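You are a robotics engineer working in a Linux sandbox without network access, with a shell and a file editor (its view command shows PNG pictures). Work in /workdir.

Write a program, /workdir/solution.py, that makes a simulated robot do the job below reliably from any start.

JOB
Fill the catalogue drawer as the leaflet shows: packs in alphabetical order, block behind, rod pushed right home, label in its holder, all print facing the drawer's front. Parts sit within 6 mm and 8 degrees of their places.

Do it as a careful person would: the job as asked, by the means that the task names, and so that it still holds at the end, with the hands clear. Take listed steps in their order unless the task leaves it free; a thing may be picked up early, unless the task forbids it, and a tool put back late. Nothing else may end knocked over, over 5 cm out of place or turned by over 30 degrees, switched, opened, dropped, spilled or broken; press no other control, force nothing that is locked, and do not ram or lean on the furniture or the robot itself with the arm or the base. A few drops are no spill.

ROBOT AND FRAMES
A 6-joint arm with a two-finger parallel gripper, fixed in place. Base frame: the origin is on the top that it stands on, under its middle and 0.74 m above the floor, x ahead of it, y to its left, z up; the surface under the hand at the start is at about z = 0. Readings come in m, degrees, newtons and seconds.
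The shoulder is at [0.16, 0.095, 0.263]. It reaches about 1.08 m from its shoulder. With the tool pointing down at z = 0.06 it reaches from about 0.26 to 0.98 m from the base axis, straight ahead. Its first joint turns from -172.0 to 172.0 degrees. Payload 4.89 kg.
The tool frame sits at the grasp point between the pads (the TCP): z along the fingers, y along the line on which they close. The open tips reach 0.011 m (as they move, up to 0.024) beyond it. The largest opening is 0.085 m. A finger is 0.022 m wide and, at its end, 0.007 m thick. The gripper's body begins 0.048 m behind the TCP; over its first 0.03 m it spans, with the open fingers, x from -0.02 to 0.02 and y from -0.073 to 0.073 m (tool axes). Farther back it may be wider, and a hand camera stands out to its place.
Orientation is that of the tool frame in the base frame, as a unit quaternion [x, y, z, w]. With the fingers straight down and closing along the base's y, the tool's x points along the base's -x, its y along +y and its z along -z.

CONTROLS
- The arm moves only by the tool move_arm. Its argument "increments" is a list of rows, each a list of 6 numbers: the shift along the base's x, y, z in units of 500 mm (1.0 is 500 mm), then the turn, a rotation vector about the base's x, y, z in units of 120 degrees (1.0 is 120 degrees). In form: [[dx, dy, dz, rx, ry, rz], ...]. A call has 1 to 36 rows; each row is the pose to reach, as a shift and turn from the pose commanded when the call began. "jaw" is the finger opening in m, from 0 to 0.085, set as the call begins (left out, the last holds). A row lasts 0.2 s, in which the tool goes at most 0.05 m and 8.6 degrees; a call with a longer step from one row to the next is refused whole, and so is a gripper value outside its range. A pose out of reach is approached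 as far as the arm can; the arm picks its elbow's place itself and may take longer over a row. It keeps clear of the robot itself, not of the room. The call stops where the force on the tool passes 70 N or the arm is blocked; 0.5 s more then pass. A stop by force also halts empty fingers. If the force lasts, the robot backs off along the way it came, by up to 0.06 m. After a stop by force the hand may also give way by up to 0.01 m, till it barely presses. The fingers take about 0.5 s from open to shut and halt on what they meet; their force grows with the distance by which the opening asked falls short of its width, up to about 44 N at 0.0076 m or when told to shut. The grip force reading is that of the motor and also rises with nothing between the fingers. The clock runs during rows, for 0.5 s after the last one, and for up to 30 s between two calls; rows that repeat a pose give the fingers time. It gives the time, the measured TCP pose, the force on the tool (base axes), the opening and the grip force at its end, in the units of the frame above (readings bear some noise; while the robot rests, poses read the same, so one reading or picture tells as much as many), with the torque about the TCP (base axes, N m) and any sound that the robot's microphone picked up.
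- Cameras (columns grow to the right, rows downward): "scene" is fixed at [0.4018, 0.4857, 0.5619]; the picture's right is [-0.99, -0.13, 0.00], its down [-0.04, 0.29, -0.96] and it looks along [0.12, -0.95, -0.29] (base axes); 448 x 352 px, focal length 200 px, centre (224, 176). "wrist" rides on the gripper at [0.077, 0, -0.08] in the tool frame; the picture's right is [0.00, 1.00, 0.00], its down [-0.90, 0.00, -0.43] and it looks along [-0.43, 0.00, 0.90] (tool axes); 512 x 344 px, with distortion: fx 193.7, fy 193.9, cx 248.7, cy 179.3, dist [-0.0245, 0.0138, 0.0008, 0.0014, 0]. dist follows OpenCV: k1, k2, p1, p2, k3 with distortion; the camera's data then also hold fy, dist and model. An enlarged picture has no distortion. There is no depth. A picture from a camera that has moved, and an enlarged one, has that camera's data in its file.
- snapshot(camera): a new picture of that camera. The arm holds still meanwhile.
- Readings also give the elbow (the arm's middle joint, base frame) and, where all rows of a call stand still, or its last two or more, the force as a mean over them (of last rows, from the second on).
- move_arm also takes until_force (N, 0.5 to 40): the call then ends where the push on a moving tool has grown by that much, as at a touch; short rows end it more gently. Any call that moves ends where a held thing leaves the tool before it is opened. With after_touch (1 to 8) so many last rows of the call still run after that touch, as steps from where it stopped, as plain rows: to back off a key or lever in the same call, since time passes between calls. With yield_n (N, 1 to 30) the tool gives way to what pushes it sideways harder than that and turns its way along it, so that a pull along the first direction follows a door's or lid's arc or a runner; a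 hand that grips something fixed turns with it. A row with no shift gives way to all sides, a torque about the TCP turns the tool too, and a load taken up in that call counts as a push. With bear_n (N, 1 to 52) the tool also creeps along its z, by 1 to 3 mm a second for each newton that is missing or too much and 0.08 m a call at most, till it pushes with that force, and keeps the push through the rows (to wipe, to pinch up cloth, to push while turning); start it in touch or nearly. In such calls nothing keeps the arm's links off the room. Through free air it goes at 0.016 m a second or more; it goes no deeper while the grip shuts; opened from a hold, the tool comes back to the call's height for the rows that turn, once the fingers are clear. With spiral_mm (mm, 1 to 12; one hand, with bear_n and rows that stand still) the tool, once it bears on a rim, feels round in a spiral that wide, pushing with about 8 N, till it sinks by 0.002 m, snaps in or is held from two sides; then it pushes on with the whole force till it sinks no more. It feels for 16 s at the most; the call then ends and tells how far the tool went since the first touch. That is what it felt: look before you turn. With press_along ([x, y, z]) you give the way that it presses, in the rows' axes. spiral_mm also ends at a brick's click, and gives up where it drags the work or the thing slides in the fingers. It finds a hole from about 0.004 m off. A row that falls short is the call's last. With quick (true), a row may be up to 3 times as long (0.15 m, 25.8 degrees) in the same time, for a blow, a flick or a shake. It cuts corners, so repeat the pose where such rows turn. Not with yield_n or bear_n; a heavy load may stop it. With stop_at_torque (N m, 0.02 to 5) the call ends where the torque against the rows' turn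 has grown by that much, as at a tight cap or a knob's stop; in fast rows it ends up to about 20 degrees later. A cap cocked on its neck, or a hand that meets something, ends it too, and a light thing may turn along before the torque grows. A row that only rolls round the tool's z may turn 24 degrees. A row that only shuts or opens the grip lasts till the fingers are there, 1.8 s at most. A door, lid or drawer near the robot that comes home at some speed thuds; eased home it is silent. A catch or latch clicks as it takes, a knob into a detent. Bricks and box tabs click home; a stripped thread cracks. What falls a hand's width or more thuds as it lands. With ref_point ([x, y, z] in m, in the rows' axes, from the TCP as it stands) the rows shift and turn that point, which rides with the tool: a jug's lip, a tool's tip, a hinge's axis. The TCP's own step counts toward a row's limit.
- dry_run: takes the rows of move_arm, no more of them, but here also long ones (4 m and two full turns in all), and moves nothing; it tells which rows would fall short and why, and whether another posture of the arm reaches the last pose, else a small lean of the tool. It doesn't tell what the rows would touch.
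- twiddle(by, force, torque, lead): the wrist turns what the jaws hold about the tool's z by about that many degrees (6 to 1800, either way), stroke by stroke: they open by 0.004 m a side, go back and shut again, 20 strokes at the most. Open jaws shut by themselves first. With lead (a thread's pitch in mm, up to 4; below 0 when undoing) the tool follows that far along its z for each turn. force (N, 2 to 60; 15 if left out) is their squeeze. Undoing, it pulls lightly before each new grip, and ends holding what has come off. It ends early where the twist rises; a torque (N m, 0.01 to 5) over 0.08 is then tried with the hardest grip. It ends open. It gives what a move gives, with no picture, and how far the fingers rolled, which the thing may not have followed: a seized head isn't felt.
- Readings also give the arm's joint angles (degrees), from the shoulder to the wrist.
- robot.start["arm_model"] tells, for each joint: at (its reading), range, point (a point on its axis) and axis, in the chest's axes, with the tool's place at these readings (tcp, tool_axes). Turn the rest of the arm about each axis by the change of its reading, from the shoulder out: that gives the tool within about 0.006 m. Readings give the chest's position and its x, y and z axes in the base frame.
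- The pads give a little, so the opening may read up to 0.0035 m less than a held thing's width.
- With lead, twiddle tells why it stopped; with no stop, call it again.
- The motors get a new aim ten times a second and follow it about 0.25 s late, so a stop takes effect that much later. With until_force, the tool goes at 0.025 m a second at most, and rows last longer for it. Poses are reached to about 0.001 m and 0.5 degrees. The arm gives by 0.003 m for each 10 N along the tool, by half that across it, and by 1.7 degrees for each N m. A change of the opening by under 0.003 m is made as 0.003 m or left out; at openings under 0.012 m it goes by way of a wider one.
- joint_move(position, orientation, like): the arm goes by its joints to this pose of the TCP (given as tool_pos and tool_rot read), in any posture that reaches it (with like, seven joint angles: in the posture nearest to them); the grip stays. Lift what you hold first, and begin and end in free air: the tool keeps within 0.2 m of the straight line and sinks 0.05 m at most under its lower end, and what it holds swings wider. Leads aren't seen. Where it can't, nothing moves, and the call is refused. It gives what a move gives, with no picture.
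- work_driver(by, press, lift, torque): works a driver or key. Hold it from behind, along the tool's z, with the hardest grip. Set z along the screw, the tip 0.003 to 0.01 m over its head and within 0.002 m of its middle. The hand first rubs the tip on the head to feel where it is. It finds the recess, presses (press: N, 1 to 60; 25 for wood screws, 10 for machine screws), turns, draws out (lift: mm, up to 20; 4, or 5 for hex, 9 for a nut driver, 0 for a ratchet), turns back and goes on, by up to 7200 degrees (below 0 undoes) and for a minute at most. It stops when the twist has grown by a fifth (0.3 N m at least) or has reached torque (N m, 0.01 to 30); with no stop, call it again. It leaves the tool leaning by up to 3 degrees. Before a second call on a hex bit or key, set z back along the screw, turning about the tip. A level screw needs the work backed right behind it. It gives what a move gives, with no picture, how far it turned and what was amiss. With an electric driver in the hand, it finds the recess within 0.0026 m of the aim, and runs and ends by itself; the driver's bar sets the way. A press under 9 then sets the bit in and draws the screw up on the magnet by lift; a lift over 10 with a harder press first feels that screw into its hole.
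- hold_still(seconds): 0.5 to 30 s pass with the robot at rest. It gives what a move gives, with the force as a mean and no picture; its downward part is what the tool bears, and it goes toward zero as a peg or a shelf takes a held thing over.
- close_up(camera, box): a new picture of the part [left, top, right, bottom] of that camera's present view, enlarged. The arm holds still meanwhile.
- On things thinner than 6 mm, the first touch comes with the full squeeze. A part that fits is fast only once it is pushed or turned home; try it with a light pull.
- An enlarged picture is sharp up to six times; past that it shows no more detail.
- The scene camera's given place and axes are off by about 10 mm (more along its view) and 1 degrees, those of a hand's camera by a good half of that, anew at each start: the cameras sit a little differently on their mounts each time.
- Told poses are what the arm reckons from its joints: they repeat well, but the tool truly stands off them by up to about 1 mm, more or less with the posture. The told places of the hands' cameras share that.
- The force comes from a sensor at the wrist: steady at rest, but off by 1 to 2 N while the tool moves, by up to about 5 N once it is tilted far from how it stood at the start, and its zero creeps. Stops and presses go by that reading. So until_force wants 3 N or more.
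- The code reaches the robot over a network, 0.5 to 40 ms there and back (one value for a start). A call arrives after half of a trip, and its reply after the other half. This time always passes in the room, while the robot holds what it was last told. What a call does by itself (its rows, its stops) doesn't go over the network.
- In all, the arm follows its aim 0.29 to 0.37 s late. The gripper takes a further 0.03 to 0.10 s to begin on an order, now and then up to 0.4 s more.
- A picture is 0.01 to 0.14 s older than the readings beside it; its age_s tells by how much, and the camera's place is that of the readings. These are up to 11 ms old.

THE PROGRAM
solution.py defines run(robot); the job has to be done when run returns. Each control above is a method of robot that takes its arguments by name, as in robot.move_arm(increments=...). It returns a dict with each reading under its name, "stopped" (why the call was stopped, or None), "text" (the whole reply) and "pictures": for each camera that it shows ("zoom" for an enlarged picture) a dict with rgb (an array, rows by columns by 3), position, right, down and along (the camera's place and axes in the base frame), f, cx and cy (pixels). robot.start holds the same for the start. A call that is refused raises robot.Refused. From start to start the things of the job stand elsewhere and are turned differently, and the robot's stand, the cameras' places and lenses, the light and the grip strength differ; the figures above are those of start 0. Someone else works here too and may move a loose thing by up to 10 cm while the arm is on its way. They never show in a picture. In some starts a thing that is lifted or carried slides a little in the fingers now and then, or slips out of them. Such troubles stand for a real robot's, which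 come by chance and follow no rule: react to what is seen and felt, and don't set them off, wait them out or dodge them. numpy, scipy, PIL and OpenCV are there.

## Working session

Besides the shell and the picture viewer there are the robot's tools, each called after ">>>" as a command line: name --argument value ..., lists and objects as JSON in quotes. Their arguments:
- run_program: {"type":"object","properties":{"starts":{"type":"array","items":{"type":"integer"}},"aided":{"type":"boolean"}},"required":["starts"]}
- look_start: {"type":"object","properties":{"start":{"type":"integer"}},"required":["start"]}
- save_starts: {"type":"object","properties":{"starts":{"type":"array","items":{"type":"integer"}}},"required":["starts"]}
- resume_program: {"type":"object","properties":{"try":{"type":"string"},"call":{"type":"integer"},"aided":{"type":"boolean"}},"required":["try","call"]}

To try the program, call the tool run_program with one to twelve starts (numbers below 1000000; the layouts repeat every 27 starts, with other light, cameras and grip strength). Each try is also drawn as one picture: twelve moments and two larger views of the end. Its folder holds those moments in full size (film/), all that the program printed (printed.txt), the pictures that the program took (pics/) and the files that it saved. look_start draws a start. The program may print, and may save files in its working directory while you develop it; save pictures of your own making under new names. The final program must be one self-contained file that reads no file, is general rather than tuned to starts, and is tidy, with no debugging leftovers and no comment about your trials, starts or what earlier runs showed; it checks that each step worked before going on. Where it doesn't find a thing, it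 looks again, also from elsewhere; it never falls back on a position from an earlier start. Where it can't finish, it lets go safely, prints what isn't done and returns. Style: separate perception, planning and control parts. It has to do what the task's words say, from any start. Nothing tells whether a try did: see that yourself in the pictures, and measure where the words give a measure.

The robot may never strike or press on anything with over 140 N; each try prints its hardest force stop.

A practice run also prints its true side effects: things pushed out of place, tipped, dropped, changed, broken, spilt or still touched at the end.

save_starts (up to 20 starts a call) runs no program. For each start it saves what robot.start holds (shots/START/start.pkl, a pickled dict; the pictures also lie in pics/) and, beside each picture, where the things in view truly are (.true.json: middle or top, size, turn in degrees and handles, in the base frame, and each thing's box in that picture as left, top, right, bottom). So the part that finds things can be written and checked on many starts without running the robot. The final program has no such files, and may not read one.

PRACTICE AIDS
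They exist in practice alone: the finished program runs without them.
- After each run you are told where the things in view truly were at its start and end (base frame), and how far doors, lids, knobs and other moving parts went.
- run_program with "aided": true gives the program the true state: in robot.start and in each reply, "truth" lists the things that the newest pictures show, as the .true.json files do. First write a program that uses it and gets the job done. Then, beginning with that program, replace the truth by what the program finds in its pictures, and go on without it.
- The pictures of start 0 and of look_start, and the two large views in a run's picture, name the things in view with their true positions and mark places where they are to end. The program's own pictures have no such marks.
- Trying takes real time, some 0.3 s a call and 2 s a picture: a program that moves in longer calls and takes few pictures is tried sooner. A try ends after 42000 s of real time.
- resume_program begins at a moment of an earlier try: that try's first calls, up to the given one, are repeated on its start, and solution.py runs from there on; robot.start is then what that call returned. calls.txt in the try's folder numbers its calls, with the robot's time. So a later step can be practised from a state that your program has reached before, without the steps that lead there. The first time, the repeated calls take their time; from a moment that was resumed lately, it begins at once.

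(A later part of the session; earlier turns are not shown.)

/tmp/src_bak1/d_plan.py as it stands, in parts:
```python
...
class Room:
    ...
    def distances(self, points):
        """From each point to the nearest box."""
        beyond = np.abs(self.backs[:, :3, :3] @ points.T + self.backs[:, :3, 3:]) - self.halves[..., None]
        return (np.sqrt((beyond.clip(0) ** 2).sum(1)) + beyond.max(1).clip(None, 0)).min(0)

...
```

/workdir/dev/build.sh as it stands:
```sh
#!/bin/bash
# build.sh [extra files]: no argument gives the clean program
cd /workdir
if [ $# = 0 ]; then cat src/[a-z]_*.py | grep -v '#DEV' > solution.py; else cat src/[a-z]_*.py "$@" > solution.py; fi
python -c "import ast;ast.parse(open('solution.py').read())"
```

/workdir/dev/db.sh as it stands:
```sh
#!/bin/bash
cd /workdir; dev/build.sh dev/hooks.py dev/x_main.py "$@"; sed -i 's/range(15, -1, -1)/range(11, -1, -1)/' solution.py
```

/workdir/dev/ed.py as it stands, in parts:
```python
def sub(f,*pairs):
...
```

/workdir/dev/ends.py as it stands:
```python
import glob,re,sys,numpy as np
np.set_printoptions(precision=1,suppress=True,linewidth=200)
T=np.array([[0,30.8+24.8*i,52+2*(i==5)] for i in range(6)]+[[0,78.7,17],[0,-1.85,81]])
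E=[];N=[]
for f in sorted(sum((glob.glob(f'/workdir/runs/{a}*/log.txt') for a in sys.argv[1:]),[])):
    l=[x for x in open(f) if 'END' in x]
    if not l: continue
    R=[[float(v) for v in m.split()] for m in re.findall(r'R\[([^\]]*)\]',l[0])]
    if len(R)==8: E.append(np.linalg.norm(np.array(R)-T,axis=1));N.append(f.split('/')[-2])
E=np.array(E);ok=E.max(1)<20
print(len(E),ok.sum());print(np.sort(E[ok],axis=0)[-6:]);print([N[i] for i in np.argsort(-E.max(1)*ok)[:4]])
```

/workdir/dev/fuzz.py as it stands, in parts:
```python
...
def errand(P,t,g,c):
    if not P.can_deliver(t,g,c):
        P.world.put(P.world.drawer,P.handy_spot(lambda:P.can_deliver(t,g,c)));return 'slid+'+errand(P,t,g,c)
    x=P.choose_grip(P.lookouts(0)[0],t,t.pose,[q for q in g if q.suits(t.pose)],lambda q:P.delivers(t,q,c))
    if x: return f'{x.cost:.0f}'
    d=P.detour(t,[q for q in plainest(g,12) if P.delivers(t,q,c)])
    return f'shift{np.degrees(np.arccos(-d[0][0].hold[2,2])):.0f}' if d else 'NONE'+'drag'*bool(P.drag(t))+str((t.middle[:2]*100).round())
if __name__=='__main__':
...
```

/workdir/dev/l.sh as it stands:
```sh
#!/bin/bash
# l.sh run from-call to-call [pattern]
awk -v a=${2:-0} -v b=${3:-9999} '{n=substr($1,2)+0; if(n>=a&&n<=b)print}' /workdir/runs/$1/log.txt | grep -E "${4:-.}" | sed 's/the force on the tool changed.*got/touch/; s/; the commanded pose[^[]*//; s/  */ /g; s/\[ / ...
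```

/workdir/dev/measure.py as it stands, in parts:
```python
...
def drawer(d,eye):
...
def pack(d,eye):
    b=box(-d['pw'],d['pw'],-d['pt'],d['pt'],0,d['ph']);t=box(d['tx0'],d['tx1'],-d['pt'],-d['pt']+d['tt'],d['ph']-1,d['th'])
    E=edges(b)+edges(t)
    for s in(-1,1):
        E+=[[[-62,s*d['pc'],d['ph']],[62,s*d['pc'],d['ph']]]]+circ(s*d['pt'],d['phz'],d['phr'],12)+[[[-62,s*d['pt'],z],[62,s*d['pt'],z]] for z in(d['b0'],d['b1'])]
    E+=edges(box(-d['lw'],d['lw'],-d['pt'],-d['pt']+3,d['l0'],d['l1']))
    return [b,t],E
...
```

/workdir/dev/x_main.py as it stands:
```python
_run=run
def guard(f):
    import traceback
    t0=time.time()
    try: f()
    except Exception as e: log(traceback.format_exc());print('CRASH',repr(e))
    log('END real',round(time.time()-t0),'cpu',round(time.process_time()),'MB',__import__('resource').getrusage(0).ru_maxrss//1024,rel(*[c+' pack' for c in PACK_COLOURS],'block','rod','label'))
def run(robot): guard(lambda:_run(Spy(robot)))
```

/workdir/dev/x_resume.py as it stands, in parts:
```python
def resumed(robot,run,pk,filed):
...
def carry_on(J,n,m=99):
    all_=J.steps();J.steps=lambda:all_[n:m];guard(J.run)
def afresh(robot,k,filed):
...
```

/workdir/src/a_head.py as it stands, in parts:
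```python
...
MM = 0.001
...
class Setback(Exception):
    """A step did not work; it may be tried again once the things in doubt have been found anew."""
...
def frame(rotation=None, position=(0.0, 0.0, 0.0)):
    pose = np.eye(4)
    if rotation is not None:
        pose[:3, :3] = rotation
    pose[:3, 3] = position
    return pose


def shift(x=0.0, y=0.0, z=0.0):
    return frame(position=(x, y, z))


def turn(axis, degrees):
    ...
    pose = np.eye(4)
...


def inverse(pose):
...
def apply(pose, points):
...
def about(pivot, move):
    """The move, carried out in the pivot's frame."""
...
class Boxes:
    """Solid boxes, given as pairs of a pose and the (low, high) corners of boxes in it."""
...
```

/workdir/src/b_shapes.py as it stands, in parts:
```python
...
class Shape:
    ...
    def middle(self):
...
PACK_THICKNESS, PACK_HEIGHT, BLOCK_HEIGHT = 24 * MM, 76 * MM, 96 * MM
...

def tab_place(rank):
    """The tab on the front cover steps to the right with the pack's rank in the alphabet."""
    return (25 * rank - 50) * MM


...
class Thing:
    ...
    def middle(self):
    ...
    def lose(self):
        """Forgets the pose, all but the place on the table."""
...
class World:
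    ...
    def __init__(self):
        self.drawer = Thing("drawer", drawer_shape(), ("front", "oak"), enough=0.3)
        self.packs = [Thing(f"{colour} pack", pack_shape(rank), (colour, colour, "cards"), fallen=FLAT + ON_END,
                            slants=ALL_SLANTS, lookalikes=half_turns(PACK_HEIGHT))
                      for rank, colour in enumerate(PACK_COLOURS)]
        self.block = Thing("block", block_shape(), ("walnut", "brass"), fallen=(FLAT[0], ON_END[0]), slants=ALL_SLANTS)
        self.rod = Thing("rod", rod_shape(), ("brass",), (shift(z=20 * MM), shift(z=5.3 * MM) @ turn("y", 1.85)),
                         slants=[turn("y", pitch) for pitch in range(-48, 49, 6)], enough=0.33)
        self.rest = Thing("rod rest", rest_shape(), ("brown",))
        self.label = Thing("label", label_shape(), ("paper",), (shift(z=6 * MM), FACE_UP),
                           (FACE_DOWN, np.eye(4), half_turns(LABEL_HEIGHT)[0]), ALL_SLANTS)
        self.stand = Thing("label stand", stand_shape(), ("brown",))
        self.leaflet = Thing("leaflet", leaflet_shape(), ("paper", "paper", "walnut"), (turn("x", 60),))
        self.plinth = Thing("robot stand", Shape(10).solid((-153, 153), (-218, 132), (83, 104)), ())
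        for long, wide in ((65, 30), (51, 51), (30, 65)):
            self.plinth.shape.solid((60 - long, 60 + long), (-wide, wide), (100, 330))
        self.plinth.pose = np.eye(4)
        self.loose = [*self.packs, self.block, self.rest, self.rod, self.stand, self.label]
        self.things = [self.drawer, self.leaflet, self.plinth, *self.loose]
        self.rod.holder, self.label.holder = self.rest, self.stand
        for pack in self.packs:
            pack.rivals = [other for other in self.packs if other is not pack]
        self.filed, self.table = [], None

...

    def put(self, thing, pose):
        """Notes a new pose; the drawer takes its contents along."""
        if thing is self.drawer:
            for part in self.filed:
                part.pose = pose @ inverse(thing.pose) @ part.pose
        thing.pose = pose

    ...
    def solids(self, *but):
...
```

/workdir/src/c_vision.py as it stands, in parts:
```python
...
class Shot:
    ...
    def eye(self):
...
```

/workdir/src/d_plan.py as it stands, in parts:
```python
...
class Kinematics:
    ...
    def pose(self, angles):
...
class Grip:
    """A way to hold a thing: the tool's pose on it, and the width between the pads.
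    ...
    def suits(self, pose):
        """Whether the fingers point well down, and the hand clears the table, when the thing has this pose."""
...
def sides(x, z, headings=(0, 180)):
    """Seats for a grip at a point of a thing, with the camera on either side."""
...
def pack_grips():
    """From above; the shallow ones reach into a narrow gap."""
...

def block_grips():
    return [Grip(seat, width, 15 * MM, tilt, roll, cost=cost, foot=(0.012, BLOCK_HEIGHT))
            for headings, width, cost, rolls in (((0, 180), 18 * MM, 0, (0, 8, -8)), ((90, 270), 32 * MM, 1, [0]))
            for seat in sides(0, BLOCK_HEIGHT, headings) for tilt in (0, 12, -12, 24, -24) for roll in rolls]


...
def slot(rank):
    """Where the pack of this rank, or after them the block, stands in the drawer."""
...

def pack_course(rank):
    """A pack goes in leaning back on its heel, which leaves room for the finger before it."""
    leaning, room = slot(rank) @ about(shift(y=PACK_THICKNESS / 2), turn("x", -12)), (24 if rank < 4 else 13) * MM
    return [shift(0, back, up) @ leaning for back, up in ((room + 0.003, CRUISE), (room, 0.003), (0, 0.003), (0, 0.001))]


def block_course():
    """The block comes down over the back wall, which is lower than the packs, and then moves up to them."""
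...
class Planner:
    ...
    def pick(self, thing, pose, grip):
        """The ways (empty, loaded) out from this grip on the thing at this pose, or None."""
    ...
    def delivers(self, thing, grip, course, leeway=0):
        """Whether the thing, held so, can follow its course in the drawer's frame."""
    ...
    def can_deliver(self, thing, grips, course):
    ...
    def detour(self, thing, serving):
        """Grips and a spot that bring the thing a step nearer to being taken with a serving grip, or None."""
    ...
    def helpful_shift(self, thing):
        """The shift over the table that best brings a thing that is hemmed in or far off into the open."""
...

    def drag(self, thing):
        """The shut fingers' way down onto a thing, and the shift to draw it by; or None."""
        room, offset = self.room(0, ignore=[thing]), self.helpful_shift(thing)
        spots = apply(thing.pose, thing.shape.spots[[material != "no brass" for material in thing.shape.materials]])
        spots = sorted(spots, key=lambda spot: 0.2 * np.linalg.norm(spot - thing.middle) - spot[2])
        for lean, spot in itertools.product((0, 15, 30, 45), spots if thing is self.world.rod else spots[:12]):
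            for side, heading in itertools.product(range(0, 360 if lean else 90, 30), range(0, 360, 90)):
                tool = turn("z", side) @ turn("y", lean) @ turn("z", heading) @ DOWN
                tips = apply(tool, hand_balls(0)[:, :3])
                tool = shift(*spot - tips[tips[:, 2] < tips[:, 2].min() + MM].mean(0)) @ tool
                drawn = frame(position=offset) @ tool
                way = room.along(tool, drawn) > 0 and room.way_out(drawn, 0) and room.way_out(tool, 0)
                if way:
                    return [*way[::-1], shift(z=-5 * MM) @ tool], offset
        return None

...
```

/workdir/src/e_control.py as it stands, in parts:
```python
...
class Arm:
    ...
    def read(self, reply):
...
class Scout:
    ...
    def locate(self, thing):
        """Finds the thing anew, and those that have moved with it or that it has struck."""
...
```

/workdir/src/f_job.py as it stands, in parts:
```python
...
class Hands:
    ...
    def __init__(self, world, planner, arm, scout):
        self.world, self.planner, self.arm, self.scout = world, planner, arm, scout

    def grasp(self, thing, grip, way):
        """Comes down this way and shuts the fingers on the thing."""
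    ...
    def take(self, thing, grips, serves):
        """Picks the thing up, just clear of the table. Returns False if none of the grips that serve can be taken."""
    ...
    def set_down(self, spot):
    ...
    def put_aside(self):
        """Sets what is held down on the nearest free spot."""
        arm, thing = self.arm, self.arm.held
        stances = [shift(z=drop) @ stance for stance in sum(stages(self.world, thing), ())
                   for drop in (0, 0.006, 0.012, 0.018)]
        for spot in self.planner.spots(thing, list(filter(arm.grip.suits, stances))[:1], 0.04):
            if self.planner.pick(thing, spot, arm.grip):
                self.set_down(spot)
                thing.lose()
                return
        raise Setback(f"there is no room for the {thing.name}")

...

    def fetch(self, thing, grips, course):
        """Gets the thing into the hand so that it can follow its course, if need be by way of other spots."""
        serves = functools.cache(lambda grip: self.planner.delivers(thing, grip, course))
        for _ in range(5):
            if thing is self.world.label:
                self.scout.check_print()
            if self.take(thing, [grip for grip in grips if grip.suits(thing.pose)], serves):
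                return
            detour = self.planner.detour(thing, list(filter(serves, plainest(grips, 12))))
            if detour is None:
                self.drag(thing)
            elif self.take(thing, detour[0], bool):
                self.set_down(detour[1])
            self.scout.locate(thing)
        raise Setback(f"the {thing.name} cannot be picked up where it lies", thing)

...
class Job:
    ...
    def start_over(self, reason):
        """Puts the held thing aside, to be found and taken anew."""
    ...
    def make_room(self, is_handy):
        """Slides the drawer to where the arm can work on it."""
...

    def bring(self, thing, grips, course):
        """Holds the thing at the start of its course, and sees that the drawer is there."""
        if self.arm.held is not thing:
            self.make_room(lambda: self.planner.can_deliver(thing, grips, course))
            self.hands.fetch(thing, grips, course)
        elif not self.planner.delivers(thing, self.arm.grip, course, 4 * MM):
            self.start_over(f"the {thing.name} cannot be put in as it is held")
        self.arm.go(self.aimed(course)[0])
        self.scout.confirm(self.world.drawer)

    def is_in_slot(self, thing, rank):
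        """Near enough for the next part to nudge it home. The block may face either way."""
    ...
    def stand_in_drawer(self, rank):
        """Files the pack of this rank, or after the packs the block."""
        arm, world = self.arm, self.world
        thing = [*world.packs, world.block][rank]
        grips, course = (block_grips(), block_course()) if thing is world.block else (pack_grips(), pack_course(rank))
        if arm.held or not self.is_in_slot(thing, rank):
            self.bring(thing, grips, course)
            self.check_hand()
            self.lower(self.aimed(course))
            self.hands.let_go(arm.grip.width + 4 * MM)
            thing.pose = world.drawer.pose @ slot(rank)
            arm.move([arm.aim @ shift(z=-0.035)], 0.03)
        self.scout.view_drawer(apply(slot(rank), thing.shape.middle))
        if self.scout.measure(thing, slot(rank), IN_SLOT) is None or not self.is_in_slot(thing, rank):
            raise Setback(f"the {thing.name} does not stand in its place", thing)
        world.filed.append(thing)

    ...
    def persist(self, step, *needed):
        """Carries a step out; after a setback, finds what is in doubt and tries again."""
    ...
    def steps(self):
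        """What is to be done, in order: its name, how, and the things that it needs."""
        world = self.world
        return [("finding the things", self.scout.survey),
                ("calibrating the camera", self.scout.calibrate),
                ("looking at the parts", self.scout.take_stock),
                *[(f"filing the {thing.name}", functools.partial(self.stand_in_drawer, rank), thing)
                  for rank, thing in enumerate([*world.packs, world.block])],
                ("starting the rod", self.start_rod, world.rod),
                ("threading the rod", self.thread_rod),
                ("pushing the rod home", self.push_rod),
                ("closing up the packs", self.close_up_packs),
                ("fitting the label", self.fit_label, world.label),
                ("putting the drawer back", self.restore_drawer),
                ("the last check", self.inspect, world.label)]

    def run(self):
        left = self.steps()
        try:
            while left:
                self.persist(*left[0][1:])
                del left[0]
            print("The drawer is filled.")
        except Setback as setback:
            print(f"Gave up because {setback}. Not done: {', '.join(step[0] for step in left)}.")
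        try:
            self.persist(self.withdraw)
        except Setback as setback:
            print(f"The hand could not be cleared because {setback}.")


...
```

```bash
cd /workdir && cut -c1-170 runs/092_start324/log.txt | tail -50
```

```text
[1 0] SHORT dry [-106.99   32.47  147.29  173.11   45.28  -99.54] [-98.92  20.22 135.34 156.98  44.91 -88.15] would fall short: row 1 (row 1: the arm would meet the robot
[2 0] SHORT dry [-106.99   32.47  147.29  173.11   45.28  -99.54] [-98.92  20.22 135.34 156.98  44.91 -88.15] would fall short: row 1 (row 1: the arm would meet the robot
[3 0] SHORT dry [-106.99   32.47  147.29  173.11   45.28  -99.54] [-98.92  20.22 135.34 156.98  44.91 -88.15] would fall short: row 1 (row 1: the arm would meet the robot
[4 0] SHORT dry [-106.99   32.47  147.29  173.11   45.28  -99.54] [-106.99   12.04  146.85  152.25   45.28  -99.54] would fall short: row 1, 2 (row 1: the arm would meet 
[6 430] END real 3 cpu 0 MB 86 R[  61.7 -199.3   12. ] y82.0 t90 R[-239.6  290.5   46. ] y-129.0 t0 R[ 72.  280.3  46. ] y71.0 t0 R[-120.7  295.6   46. ] y-121.0 t0 R[-18
[6 430] risen [ 0.29 -0.39  0.13]
[8 435] END real 2 cpu 0 MB 86 R[  61.7 -199.3   12. ] y82.0 t90 R[-239.6  290.5   46. ] y-129.0 t0 R[ 72.  280.3  46. ] y71.0 t0 R[-120.7  295.6   46. ] y-121.0 t0 R[-18
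[46 478] calibration [  3.21  -3.77 -10.62   0.04   0.38  -0.07] [0.27 0.13 0.18 0.22]
[46 478] STEP (0,) cpu 5
[50 488] accept red pack [0.64 0.64 0.62] [ 265.09 -387.88   12.17] -10.5 [-0.  1. -0.] T[ 265. -388.   12.] y-10.0 t90
[59 499] accept3 red pack [0.67 0.49 0.39] [ 265.27 -387.95   12.4 ] -10.5 [0.   1.   0.01] T[ 265. -388.   12.] y-10.0 t90
[62 505] accept red pack [0.6  0.41 0.35] [ 264.9  -388.     12.29] -10.4 [ 0.  1. -0.] T[ 265. -388.   12.] y-10.0 t90
[66 514] gripped red pack 0.0749 [ 0.4 -0.2 -0.9] [ 0.14  0.29 -0.43  0.02 -0.18 -0.19]
[67 516] SETDOWN red pack [ 0.23 -0.36  0.06] [-1.  0.  0.]
[72 522] hand red pack 0.59 [ 1.07 -0.    0.2   0.31  0.08 -0.09] gap 0.0749 [ 323.64 -320.21  182.97] nom [ 323.65 -319.89  184.1 ] T[ 323. -320.  184.] y152.0 t90
[80 540] accept red pack [0.62 0.61 0.45] [ 264.67 -388.04   62.54] 175.9 [-1. -0. -0.] T[ 264. -388.   63.] y168.0 t90
[89 553] accept3 red pack [0.71 0.49 0.49] [ 264.66 -388.17   62.69] -80.5 [-1. -0.  0.] T[ 264. -388.   63.] y168.0 t90
[92 559] accept red pack [0.56 0.45 0.37] [ 264.14 -388.09   62.51] -108.8 [-1. -0.  0.] T[ 264. -388.   63.] y168.0 t90
[97 571] gripped red pack 0.0236 [-3.1  0.1  4.3] [ 0.18 -0.37 -0.55  0.12 -0.06  0.13]
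[103 580] accept drawer [0.52] [ 544.45 -335.71   48.43] -91.8 T[ 544. -336.   48.] y-92.0 t0
[104 580] hand red pack 0.5 [ 0.68  0.62 -7.48  0.63  0.05  0.28] gap 0.0236 [ 533.19 -335.58  161.78] nom [ 534.67 -334.91  169.13] T[ 533. -335.  163.] y-91.0 t12
[105 587] lowered [0. 0.] False 1.3
[106 590] STOP stopped in row 10: the force on the tool changed by as much as was asked; the commanded pose now lies on the row's line, as far along as the tool got [-0.2
[114 600] accept drawer [0.51] [ 543.54 -335.98   48.52] -91.9 T[ 543. -336.   48.] y-92.0 t0
[115 600] measure red pack 0.45 [ 0.31 -0.69 -0.03 -0.   -0.   -0.12] R[-0.4 30.7 52. ] y0.0 t0
[115 600] STEP withdraw cpu 19
[115 600] END real 104 cpu 19 MB 297 R[-0.4 30.7 52. ] y0.0 t0 R[-239.6  291.5   46. ] y-129.0 t0 R[ 71.9 281.3  46. ] y71.0 t0 R[-120.7  296.6   46. ] y-121.0 t0 R[-18.4
```

```bash
cd /workdir && dev/db.sh && cat dev/o.sh; df -h /workdir | tail -1
```

```text
#!/bin/bash
# o.sh NNN: overview of a batch
cd /workdir; for d in runs/$1_*; do r=$(basename $d); echo "== $r"; dev/l.sh $r 0 9999 'SETBACK|CHAOS|Error|askew|DRAG|SHORT' | cut -c1-100 | uniq -f2 -c | sed 's/^ *1 //' | head -${2:-14}; done; python dev/ends.py $1 | tail -8 | sed -n "1p;7,8p"
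/dev/vda        252G   15G   67G  18% /
```

>>> run_program --starts '[326,324,330,331,332,333,334,335]' --aided true

```text
start 326: the program ran to its end; ended at 2989 s after 1623 calls; force stops 0; side effects: none; picture: runs/093_start326/film.png
truly, at the start (base frame, m): oak catalogue drawer middle [0.547, -0.306, 0.048], turned 124.0 degrees; red card pack middle [0.351, -0.339, 0.046], turned -123.0 degrees; yellow card pack middle [0.898, -0.101, 0.046], turned -121.0 degrees; green card pack middle [0.833, -0.442, 0.046], turned 10.0 degrees; blue card pack middle [0.782, -0.228, 0.046], turned 163.0 degrees; purple card pack middle [0.913, -0.356, 0.046], turned -155.0 degrees; follower block middle [0.755, -0.328, 0.048], turned -137.0 degrees; brass card rod middle [0.38, -0.117, 0.02], turned -62.0 degrees; drawer label middle [0.106, -0.279, 0.022], turned 162.0 degrees; rod rest middle [0.379, -0.118, 0.012], turned -152.0 degrees
truly, at the end (base frame, m): oak catalogue drawer middle [0.554, -0.317, 0.048], turned 125.0 degrees; red card pack middle [0.592, -0.289, 0.052], turned 125.0 degrees; yellow card pack middle [0.573, -0.304, 0.052], turned 125.0 degrees; green card pack middle [0.521, -0.341, 0.018], turned 125.0 degrees; blue card pack middle [0.782, -0.228, 0.046], turned 163.0 degrees; purple card pack middle [0.913, -0.356, 0.046], turned -155.0 degrees; follower block middle [0.755, -0.328, 0.048], turned -137.0 degrees; brass card rod middle [0.38, -0.117, 0.02], turned -62.0 degrees; drawer label middle [0.106, -0.279, 0.022], turned 162.0 degrees; catalogue leaflet middle [0.524, -0.601, 0.133], turned 178.0 degrees; rod rest middle [0.379, -0.118, 0.012], turned -152.0 degrees
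Gave up because the green pack cannot be picked up where it lies. Not done: filing the green pack, filing the blue pack, filing the purple pack, filing the block, starting the rod, threading the rod, pushing the rod home, closing up the packs, fitting the label, putting the drawer back, the last check.

start 324: the program ran to its end; ended at 634 s after 384 calls; force stops 0; side effects: none; picture: runs/093_start324/film.png
truly, at the start (base frame, m): oak catalogue drawer middle [0.544, -0.336, 0.048], turned -92.0 degrees; red card pack middle [0.288, -0.414, 0.046], turned -53.0 degrees; yellow card pack middle [0.765, -0.104, 0.046], turned 139.0 degrees; green card pack middle [0.744, -0.415, 0.046], turned -21.0 degrees; blue card pack middle [0.766, -0.223, 0.046], turned 147.0 degrees; purple card pack middle [0.955, -0.332, 0.046], turned -156.0 degrees; follower block middle [0.779, -0.309, 0.048], turned 177.0 degrees; brass card rod middle [0.254, -0.103, 0.02], turned -85.0 degrees; drawer label middle [0.151, -0.313, 0.022], turned -149.0 degrees; catalogue leaflet middle [0.567, -0.581, 0.133], turned 176.0 degrees; slotted label stand middle [0.151, -0.313, 0.007], turned -149.0 degrees
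truly, at the end (base frame, m): oak catalogue drawer middle [0.546, -0.336, 0.048], turned -92.0 degrees; red card pack middle [0.5, -0.335, 0.052], turned -92.0 degrees; yellow card pack middle [0.525, -0.336, 0.052], turned -92.0 degrees; green card pack middle [0.549, -0.336, 0.052], turned -92.0 degrees; blue card pack middle [0.573, -0.338, 0.052], turned -92.0 degrees; purple card pack middle [0.597, -0.338, 0.052], turned -92.0 degrees; follower block middle [0.621, -0.339, 0.054], turned -92.0 degrees; brass card rod middle [0.547, -0.336, 0.017], turned -92.0 degrees; drawer label middle [0.467, -0.334, 0.081], turned -92.0 degrees; catalogue leaflet middle [0.567, -0.581, 0.133], turned 176.0 degrees; rod rest middle [0.254, -0.101, 0.012], turned -175.0 degrees
The drawer is filled.

start 330: the program ran to its end; ended at 946 s after 579 calls; force stops 0; side effects: none; picture: runs/093_start330/film.png
truly, at the start (base frame, m): oak catalogue drawer middle [0.51, -0.313, 0.048], turned -146.0 degrees; red card pack middle [0.283, -0.324, 0.046], turned -162.0 degrees; yellow card pack middle [0.86, -0.16, 0.046], turned 155.0 degrees; green card pack middle [0.737, -0.392, 0.046], turned -157.0 degrees; blue card pack middle [0.648, -0.09, 0.046], turned 3.0 degrees; purple card pack middle [0.923, -0.285, 0.046], turned -165.0 degrees; follower block middle [0.724, -0.306, 0.048], turned 166.0 degrees; brass card rod middle [0.215, -0.225, 0.02], turned -74.0 degrees; drawer label middle [0.176, -0.326, 0.022], turned 173.0 degrees
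truly, at the end (base frame, m): oak catalogue drawer middle [0.521, -0.326, 0.048], turned -144.0 degrees; red card pack middle [0.494, -0.289, 0.052], turned -144.0 degrees; yellow card pack middle [0.507, -0.309, 0.052], turned -144.0 degrees; green card pack middle [0.522, -0.327, 0.052], turned -144.0 degrees; blue card pack middle [0.537, -0.347, 0.052], turned -144.0 degrees; purple card pack middle [0.555, -0.371, 0.052], turned -144.0 degrees; follower block middle [0.568, -0.39, 0.054], turned 36.0 degrees; brass card rod middle [0.522, -0.327, 0.017], turned -144.0 degrees; drawer label middle [0.475, -0.262, 0.081], turned -144.0 degrees; rod rest middle [0.215, -0.226, 0.012], turned -164.0 degrees; catalogue leaflet middle [0.506, -0.586, 0.133], turned -176.0 degrees; slotted label stand middle [0.176, -0.326, 0.007], turned 173.0 degrees
The drawer is filled.

start 331: the program ran to its end; ended at 728 s after 439 calls; force stops 0; side effects: none; picture: runs/093_start331/film.png
truly, at the start (base frame, m): oak catalogue drawer middle [0.349, 0.441, 0.048], turned 69.0 degrees; red card pack middle [0.366, 0.258, 0.046], turned -158.0 degrees; yellow card pack middle [0.176, 0.914, 0.046], turned 127.0 degrees; green card pack middle [0.409, 0.701, 0.046], turned -55.0 degrees; blue card pack middle [0.163, 0.617, 0.046], turned 92.0 degrees; purple card pack middle [0.317, 0.876, 0.046], turned -118.0 degrees; follower block middle [0.23, 0.698, 0.048], turned 81.0 degrees; brass card rod middle [0.239, 0.171, 0.02], turned -9.0 degrees; rod rest middle [0.239, 0.171, 0.012], turned -99.0 degrees
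truly, at the end (base frame, m): oak catalogue drawer middle [0.349, 0.442, 0.048], turned 68.0 degrees; red card pack middle [0.393, 0.424, 0.052], turned 68.0 degrees; yellow card pack middle [0.37, 0.433, 0.052], turned 68.0 degrees; green card pack middle [0.348, 0.441, 0.052], turned 68.0 degrees; blue card pack middle [0.326, 0.451, 0.052], turned 68.0 degrees; purple card pack middle [0.298, 0.463, 0.052], turned 68.0 degrees; follower block middle [0.275, 0.472, 0.054], turned 68.0 degrees; brass card rod middle [0.348, 0.442, 0.017], turned 68.0 degrees; drawer label middle [0.423, 0.411, 0.081], turned 68.0 degrees; catalogue leaflet middle [0.609, 0.466, 0.133], turned -90.0 degrees; slotted label stand middle [0.463, 0.189, 0.007], turned -82.0 degrees; rod rest middle [0.239, 0.171, 0.012], turned -99.0 degrees
The drawer is filled.

start 332: the program ran to its end; ended at 702 s after 443 calls; force stops 0; side effects: none; picture: runs/093_start332/film.png
truly, at the start (base frame, m): oak catalogue drawer middle [0.57, -0.305, 0.048], turned -153.0 degrees; red card pack middle [0.261, -0.335, 0.046], turned -85.0 degrees; yellow card pack middle [0.801, -0.155, 0.046], turned 170.0 degrees; green card pack middle [0.776, -0.409, 0.046], turned -5.0 degrees; blue card pack middle [0.727, -0.097, 0.046], turned -177.0 degrees; purple card pack middle [0.924, -0.263, 0.046], turned 88.0 degrees; follower block middle [0.809, -0.294, 0.048], turned 145.0 degrees; brass card rod middle [0.208, -0.181, 0.02], turned -120.0 degrees; drawer label middle [0.142, -0.287, 0.022], turned 166.0 degrees
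truly, at the end (base frame, m): oak catalogue drawer middle [0.571, -0.307, 0.048], turned -153.0 degrees; red card pack middle [0.55, -0.265, 0.052], turned -154.0 degrees; yellow card pack middle [0.562, -0.288, 0.052], turned -154.0 degrees; green card pack middle [0.572, -0.309, 0.052], turned -154.0 degrees; blue card pack middle [0.582, -0.331, 0.052], turned -154.0 degrees; purple card pack middle [0.594, -0.352, 0.052], turned -154.0 degrees; follower block middle [0.604, -0.374, 0.054], turned -154.0 degrees; brass card rod middle [0.571, -0.308, 0.017], turned -154.0 degrees; drawer label middle [0.536, -0.236, 0.081], turned -153.0 degrees; rod rest middle [0.207, -0.18, 0.012], turned 150.0 degrees; catalogue leaflet middle [0.541, -0.594, 0.133], turned -179.0 degrees
The drawer is filled.

start 333: the program ran to its end; ended at 654 s after 398 calls; force stops 0; side effects: none; picture: runs/093_start333/film.png
truly, at the start (base frame, m): oak catalogue drawer middle [0.516, -0.233, 0.048], turned -94.0 degrees; red card pack middle [0.392, -0.372, 0.046], turned -167.0 degrees; yellow card pack middle [0.892, -0.16, 0.046], turned -167.0 degrees; green card pack middle [0.815, -0.431, 0.046], turned 157.0 degrees; blue card pack middle [0.745, -0.172, 0.046], turned 37.0 degrees; purple card pack middle [0.91, -0.27, 0.046], turned 156.0 degrees; follower block middle [0.704, -0.32, 0.048], turned 153.0 degrees; brass card rod middle [0.26, -0.29, 0.02], turned -71.0 degrees; drawer label middle [0.279, -0.455, 0.022], turned -175.0 degrees; slotted label stand middle [0.279, -0.455, 0.007], turned -175.0 degrees; rod rest middle [0.259, -0.29, 0.012], turned -161.0 degrees
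truly, at the end (base frame, m): oak catalogue drawer middle [0.52, -0.234, 0.048], turned -94.0 degrees; red card pack middle [0.475, -0.23, 0.052], turned -93.0 degrees; yellow card pack middle [0.5, -0.232, 0.052], turned -94.0 degrees; green card pack middle [0.524, -0.234, 0.052], turned -94.0 degrees; blue card pack middle [0.548, -0.234, 0.052], turned -94.0 degrees; purple card pack middle [0.572, -0.237, 0.052], turned -94.0 degrees; follower block middle [0.596, -0.237, 0.054], turned -94.0 degrees; brass card rod middle [0.521, -0.233, 0.017], turned -93.0 degrees; drawer label middle [0.441, -0.229, 0.081], turned -94.0 degrees; rod rest middle [0.259, -0.289, 0.012], turned -160.0 degrees; slotted label stand middle [0.279, -0.455, 0.007], turned -175.0 degrees
The drawer is filled.

start 334: the program ran to its end; ended at 676 s after 407 calls; force stops 0; side effects: none; picture: runs/093_start334/film.png
truly, at the start (base frame, m): oak catalogue drawer middle [0.218, 0.546, 0.048], turned 54.0 degrees; red card pack middle [0.363, 0.322, 0.046], turned -34.0 degrees; yellow card pack middle [0.056, 0.863, 0.046], turned -71.0 degrees; green card pack middle [0.343, 0.743, 0.046], turned -57.0 degrees; blue card pack middle [0.045, 0.695, 0.046], turned -82.0 degrees; purple card pack middle [0.207, 0.952, 0.046], turned 156.0 degrees; follower block middle [0.149, 0.782, 0.048], turned -115.0 degrees; brass card rod middle [0.135, 0.22, 0.02], turned 7.0 degrees; drawer label middle [0.394, 0.226, 0.022], turned -110.0 degrees; slotted label stand middle [0.394, 0.226, 0.007], turned -110.0 degrees; catalogue leaflet middle [0.518, 0.605, 0.133], turned -88.0 degrees; rod rest middle [0.135, 0.22, 0.012], turned -83.0 degrees
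truly, at the end (base frame, m): oak catalogue drawer middle [0.216, 0.548, 0.048], turned 40.0 degrees; red card pack middle [0.245, 0.512, 0.052], turned 40.0 degrees; yellow card pack middle [0.231, 0.531, 0.052], turned 40.0 degrees; green card pack middle [0.216, 0.55, 0.052], turned 40.0 degrees; blue card pack middle [0.2, 0.569, 0.052], turned 40.0 degrees; purple card pack middle [0.181, 0.588, 0.052], turned 40.0 degrees; follower block middle [0.165, 0.606, 0.054], turned 40.0 degrees; brass card rod middle [0.216, 0.549, 0.017], turned 40.0 degrees; drawer label middle [0.267, 0.488, 0.081], turned 40.0 degrees; catalogue leaflet middle [0.518, 0.605, 0.133], turned -88.0 degrees; slotted label stand middle [0.394, 0.226, 0.007], turned -110.0 degrees; rod rest middle [0.134, 0.22, 0.012], turned -83.0 degrees
The drawer is filled.

start 335: the program ran to its end; ended at 674 s after 408 calls; force stops 0; side effects: none; picture: runs/093_start335/film.png
truly, at the start (base frame, m): oak catalogue drawer middle [0.25, 0.454, 0.048], turned -15.0 degrees; red card pack middle [0.323, 0.242, 0.046], turned 81.0 degrees; yellow card pack middle [0.107, 0.777, 0.046], turned -86.0 degrees; green card pack middle [0.451, 0.697, 0.046], turned -98.0 degrees; blue card pack middle [0.188, 0.721, 0.046], turned -71.0 degrees; purple card pack middle [0.353, 0.869, 0.046], turned 93.0 degrees; follower block middle [0.352, 0.719, 0.048], turned -85.0 degrees; brass card rod middle [0.247, 0.148, 0.02], turned 2.0 degrees; drawer label middle [0.341, 0.056, 0.022], turned -119.0 degrees
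truly, at the end (base frame, m): oak catalogue drawer middle [0.249, 0.453, 0.048], turned -14.0 degrees; red card pack middle [0.24, 0.409, 0.052], turned -14.0 degrees; yellow card pack middle [0.246, 0.433, 0.052], turned -14.0 degrees; green card pack middle [0.251, 0.458, 0.052], turned -14.0 degrees; blue card pack middle [0.257, 0.481, 0.052], turned -14.0 degrees; purple card pack middle [0.262, 0.505, 0.052], turned -14.0 degrees; follower block middle [0.268, 0.528, 0.054], turned -14.0 degrees; brass card rod middle [0.249, 0.454, 0.017], turned -14.0 degrees; drawer label middle [0.23, 0.376, 0.081], turned -14.0 degrees; rod rest middle [0.247, 0.147, 0.012], turned -88.0 degrees; slotted label stand middle [0.341, 0.056, 0.007], turned -119.0 degrees
The drawer is filled.
```

```bash
cd /workdir && dev/o.sh 093; grep -h "label stand" runs/093_start326/log.txt | cut -c1-150 | head -5
```

```text
== 093_start324
== 093_start326
[83 136] SETBACK the red pack slipped out of the fingers
[168 289] SETBACK the red pack met something on its way in
[178 300] SETBACK the red pack slipped out of the fingers
[194 323] askew at [560. -290. 50.]
[258 458] SETBACK the green pack slipped out of the fingers
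[283 492] askew at [520. -320. 0.]
[288 538] DRAG [11.28 4.1 0. ] [-0.3 0.9 3.2]
[310 579] DRAG [-11.59 -3.11 0. ] [0. -0.1 1.1]
[332 620] DRAG [7.71 9.19 0. ] [-0.7 0.4 1.9]
[334 626] SHORT 0.003 0.2 [-49.19 34.09 107.63 141.81 90.07 -49.42] [-49.2, 34.3, 0.0, 107.8, 142.0,
[354 661] DRAG [-9.83 -6.88 0. ] [-0.3 -0.5 1.6]
[376 702] DRAG [11.28 4.1 0. ] [0.4 0. 0.8]
[393 725] SETBACK the green pack cannot be picked up where it lies
[411 763] DRAG [-11.28 -4.1 0. ] [0.3 0. 0.9]
== 093_start330
[106 172] SETBACK the yellow pack slipped out of the fingers
[214 339] SETBACK the purple pack slipped out of the fingers
[309 497] SETBACK the purple pack cannot be reached
== 093_start331
== 093_start332
[364 603] SHORT dry [-100.89 -13.3 150.88 137.56 89.88 -87.18] [-100.77 -17.37 148.83 131.44 90. -87
[368 604] SHORT dry [-100.77 -13.25 150.85 137.59 90. -87. ] [-100.77 -17.37 148.83 131.44 90. -87. 
[373 612] SHORT dry [-100.84 -13.26 150.89 137.65 89.94 92.93] [-100.77 -17.37 148.83 131.44 90. 93.
[377 613] SHORT dry [-100.77 -13.25 150.85 137.59 90. 93. ] [-100.77 -17.37 148.83 131.44 90. 93. ] 
[377 613] SETBACK the label cannot be reached
== 093_start333
== 093_start334
== 093_start335
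8 7
 [2.8 2.8 2.7 2.8 4.2 2.7 1.1 1.2]]
['093_start330', '093_start331', '093_start335', '093_start332']
[65 107] REJECT label stand [] [ 532.83 -392.16    6.35] 33.6 T[ 106. -279.    7.] y162.0 t0
[68 110] accept label stand [0.59 0.59 0.59] [ 106.08 -278.97    6.35] 161.6 T[ 106. -279.    7.] y162.0 t0
```

```bash
cd /workdir && python - <<'E'
exec(open('/workdir/dev/ed.py').read())
sub('src/b_shapes.py',
("""        self.loose = [*self.packs, self.block, self.rest,""","""        self.row = [*self.packs, self.block]
        self.loose = [*self.row, self.rest,"""),
("""    def put(self, thing, pose):
""","""    def is_in_drawer(self, thing):
        return thing.pose is not None and Boxes([(self.drawer.pose, DRAWER_SPACE)]).distances(thing.middle[None])[0] < 0

    def put(self, thing, pose):
"""),
("""

def tab_place(rank):""","""DRAWER_SPACE = np.array([[(-65, 18, 0), (65, 170, 110)]]) * MM


def tab_place(rank):"""))
sub('src/d_plan.py',
("""def block_grips():
""","""def tab_grips(pack):
    \"\"\"For lifting a pack out from among the others.\"\"\"
    low, high = pack.shape.solids[1]
    return [Grip(shift(*(low + high)[:2] / 2) @ seat, (high - low)[1], (13 - abs(tilt) / 5) * MM, tilt, spare=0.012)
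            for seat in sides(0, high[2]) for tilt in (0, 12, -12, 24, -24)]


def block_grips():
"""),
("""    def drag(self, thing):
        \"\"\"The shut fingers' way down onto a thing, and the shift to draw it by; or None.\"\"\"
        room, offset = self.room(0, ignore=[thing]), self.helpful_shift(thing)
        spots = apply(thing.pose, thing.shape.spots[[material != "no brass" for material in thing.shape.materials]])
        spots = sorted(spots, key=lambda spot: 0.2 * np.linalg.norm(spot - thing.middle) - spot[2])
""","""    def drag(self, thing, offset):
        \"\"\"The shut fingers' way down onto a thing that is to be drawn by this shift, or None.\"\"\"
        room = self.room(0, ignore=[thing])
        spots = thing.shape.spots[[material != "no brass" for material in thing.shape.materials]]
        if thing in self.world.packs:
            spots = spots[Boxes([(np.eye(4), thing.shape.solids[1:])]).distances(spots) > 0.018]  # clear of the tab
        spots = sorted(apply(thing.pose, spots), key=lambda spot: 0.2 * np.linalg.norm(spot - thing.middle) - spot[2])
"""),
("""shift(z=-5 * MM) @ tool], offset
""","""shift(z=-5 * MM) @ tool]
"""))
sub('src/f_job.py',
("""        self.world, self.planner, self.arm, self.scout = world, planner, arm, scout
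""","""        self.world, self.planner, self.arm, self.scout = world, planner, arm, scout
        self.removals_left = 16
"""),
("""        for spot in self.planner.spots(thing, list(filter(arm.grip.suits, stances))[:1], 0.04):
            if self.planner.pick(thing, spot, arm.grip):
                self.set_down(spot)
                thing.lose()
                return
""","""        for margin in (0.08, 0.04):
            for spot in self.planner.spots(thing, list(filter(arm.grip.suits, stances))[:1], margin):
                if self.planner.pick(thing, spot, arm.grip):
                    self.set_down(spot)
                    thing.lose()
                    return
"""),
("""    def drag(self, thing):
        \"\"\"Draws a thing that no grip can reach into the open, with the shut fingertips on its top.\"\"\"
        arm, plan = self.arm, self.planner.drag(thing)
        if plan is None:
            raise Setback(f"the {thing.name} cannot be reached", thing)
        way, offset = plan
""","""    def drag(self, thing, offset):
        \"\"\"Draws a thing that no grip can reach by this shift, with the shut fingertips on its top.\"\"\"
        arm, way = self.arm, self.planner.drag(thing, offset)
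        if way is None:
            raise Setback(f"the {thing.name} cannot be reached", thing)
"""),
("""    def fetch(self, thing, grips, course):
""","""    def take_out(self, pack, fallen):
        \"\"\"Takes a pack out of the drawer, to make room for the fingers at a part that has fallen in behind it.

        A pack that offers no grip is first leaned back against that part.
        \"\"\"
        world = self.world
        world.filed = [part for part in world.filed if part is not pack]
        self.removals_left -= 1
        if any(self.take(pack, [grip for grip in grips if grip.suits(pack.pose)], bool)
               for grips in (pack_grips(), tab_grips(pack))):
            self.put_aside()
        else:
            back = world.drawer.pose[:3, 1]
            gap = apply(inverse(pack.pose) @ fallen.pose, fallen.shape.points)[:, 1].min() - PACK_THICKNESS / 2
            if gap > 0.012:
                self.drag(fallen, (0.004 - gap) * back)
                fallen.pose = frame(position=(0.01 - gap) * back) @ fallen.pose
            self.drag(pack, 0.034 * back)
            pack.pose = pack.pose @ leaning_back(25)
        self.scout.locate(pack)

    def fetch(self, thing, grips, course):
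"""),
("""        serves = functools.cache(lambda grip: self.planner.delivers(thing, grip, course))
        for _ in range(5):
            if thing is self.world.label:
""","""        world, serves = self.world, functools.cache(lambda grip: self.planner.delivers(thing, grip, course))
        for _ in range(5):
            if thing is world.label:
"""),
("""            if detour is None:
                self.drag(thing)
            elif self.take(thing, detour[0], bool):
                self.set_down(detour[1])
""","""            inside = list(filter(world.is_in_drawer, world.row))
            if detour:
                if self.take(thing, detour[0], bool):
                    self.set_down(detour[1])
            elif thing in inside[1:] and self.removals_left:
                self.take_out(inside[inside.index(thing) - 1], thing)
            else:
                self.drag(thing, self.planner.helpful_shift(thing))
            if thing in inside:
                self.scout.locate(world.drawer)
"""),
("""        if self.arm.held is not thing:
            self.make_room(lambda: self.planner.can_deliver(thing, grips, course))
            self.hands.fetch(thing, grips, course)
        elif not self.planner.delivers(thing, self.arm.grip, course, 4 * MM):
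            self.start_over(f"the {thing.name} cannot be put in as it is held")
""","""        if not self.arm.held:
            self.make_room(lambda: self.planner.can_deliver(thing, grips, course))
            self.hands.fetch(thing, grips, course)
        elif self.arm.held is not thing or not self.planner.delivers(thing, self.arm.grip, course, 4 * MM):
            self.start_over(f"the {self.arm.held.name} cannot be put in as it is held")
        if self.has_to_wait(thing):
            self.start_over(f"the packs before the {thing.name} have to go back first")
"""),
("""    def bring(self, thing, grips, course):
""","""    def has_to_wait(self, thing):
        \"\"\"Whether a pack that goes in before this thing has been taken out again.\"\"\"
        return thing in self.world.row[len(self.world.filed) + 1:]

    def bring(self, thing, grips, course):
"""),
("""        thing = [*world.packs, world.block][rank]
        grips, course = (block_grips(), block_course()) if thing is world.block else (pack_grips(), pack_course(rank))
        if arm.held or not self.is_in_slot(thing, rank):
""","""        thing = world.row[rank]
        grips, course = (block_grips(), block_course()) if thing is world.block else (pack_grips(), pack_course(rank))
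        if self.has_to_wait(thing) and not arm.held and not world.is_in_drawer(thing):
            return
        if self.has_to_wait(thing) or arm.held or not self.is_in_slot(thing, rank):
"""),
("enumerate([*world.packs, world.block])]","enumerate(world.row)]"),
("""        left = self.steps()
        try:
            while left:
                self.persist(*left[0][1:])
                del left[0]
""","""        steps = left = self.steps()
        try:
            while left:
                self.persist(*left[0][1:])
                unfiled = self.world.row[len(self.world.filed):]
                left = [step for step in steps if step in left[1:] or step[-1] in unfiled]
"""))
sub('src/d_plan.py',
("""def pack_course(rank):
""","""def leaning_back(degrees):
    return about(shift(y=PACK_THICKNESS / 2), turn("x", -degrees))


def pack_course(rank):
"""),
("""slot(rank) @ about(shift(y=PACK_THICKNESS / 2), turn("x", -12)), (24""","""slot(rank) @ leaning_back(12), (24"""))
E
sed -i 's/P.drag(t))/P.drag(t,P.helpful_shift(t)))/' dev/fuzz.py
dev/l.sh 093_start326 255 288 . | cut -c1-150; ls runs/093_start326/s2[5-9]*.pkl | tr '\n' ' ' | sed 's/runs.093_start326.//g'
cat > /tmp/x.py <<'E'
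def run(robot):
    J=resumed(robot,'093_start326',283,2); carry_on(J,3,6)
E
sed -i 's/^    all_=J.steps();J.steps=lambda:all_\[n:m\];guard(J.run)/    all_=J.steps();J.steps=lambda:all_[n:m];_p=J.persist\n    J.persist=lambda st,*nd:None if nd and nd[0] in J.world.row and nd[0] in J.world.filed else _p(st,*nd)\n    guard(J.run)/' dev/x_resume.py; dev/rb.sh
```

```text
[258 458] STOP row 18: the held thing left the tool[1.3, -0.5, 0.1] [0.5143, -0.3438, 0.2103] 0.0
[258 458] SOUND heard: thud
[258 458] SETBACK the green pack slipped out of the fingers
[265 471] REJECT green pack [0.33 0.3 0.28] [518.58 -342.65 12.02] 124.4 [-0. -1. -0.] T[517. -342. 18.] y125.0 t90
[268 473] REJECT green pack [0.33 0.28 0.26] [517.77 -342.43 12.01] 124.5 [-0. -1. -0.] T[517. -342. 18.] y125.0 t90
[271 475] REJECT green pack [0.3 0.29 0.21] [518.04 -343.03 12.02] 124.4 [-0. -1. 0.] T[517. -342. 18.] y125.0 t90
[274 479] REJECT green pack [0.11 0.09 0.09] [123.63 -286.78 62.5 ] 68.8 [-1. 0. 0.] T[517. -342. 18.] y125.0 t90
[283 492] askew at [520. -320. 0.]
[283 492] accept3 green pack [0.68 0.68 0.68] [517.28 -341.51 17.75] 124.4 [-0.01 -1. -0.01] T[517. -342. 18.] y125.0 t90
[288 538] STOP row 11: touch [-0.3, 0.9, 3.2] [0.5336, -0.3595, 0.0533] 0.0
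[288 538] DRAG [11.28 4.1 0. ] [-0.3 0.9 3.2]
s262.pkl s265.pkl s268.pkl s271.pkl s274.pkl s277.pkl s280.pkl s283.pkl s296.pkl s299.pkl 
```

>>> resume_program --try "093_start326" --call 283 --aided true

```text
start 326: the program ran to its end; ended at 1244 s after 451 calls; force stops 0; side effects: none; picture: runs/094_start326/film.png
truly, at the start (base frame, m): oak catalogue drawer middle [0.547, -0.306, 0.048], turned 124.0 degrees; red card pack middle [0.351, -0.339, 0.046], turned -123.0 degrees; yellow card pack middle [0.898, -0.101, 0.046], turned -121.0 degrees; green card pack middle [0.833, -0.442, 0.046], turned 10.0 degrees; blue card pack middle [0.782, -0.228, 0.046], turned 163.0 degrees; purple card pack middle [0.913, -0.356, 0.046], turned -155.0 degrees; follower block middle [0.755, -0.328, 0.048], turned -137.0 degrees; brass card rod middle [0.38, -0.117, 0.02], turned -62.0 degrees; drawer label middle [0.106, -0.279, 0.022], turned 162.0 degrees; rod rest middle [0.379, -0.118, 0.012], turned -152.0 degrees
truly, at the end (base frame, m): oak catalogue drawer middle [0.554, -0.316, 0.048], turned 124.0 degrees; red card pack middle [0.592, -0.29, 0.052], turned 124.0 degrees; yellow card pack middle [0.572, -0.304, 0.052], turned 124.0 degrees; green card pack middle [0.552, -0.318, 0.052], turned 124.0 degrees; blue card pack middle [0.782, -0.228, 0.046], turned 163.0 degrees; purple card pack middle [0.913, -0.356, 0.046], turned -155.0 degrees; follower block middle [0.755, -0.328, 0.048], turned -137.0 degrees; brass card rod middle [0.38, -0.117, 0.02], turned -62.0 degrees; drawer label middle [0.106, -0.279, 0.022], turned 162.0 degrees; catalogue leaflet middle [0.524, -0.601, 0.133], turned 178.0 degrees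; rod rest middle [0.379, -0.118, 0.012], turned -152.0 degrees
The drawer is filled.
```

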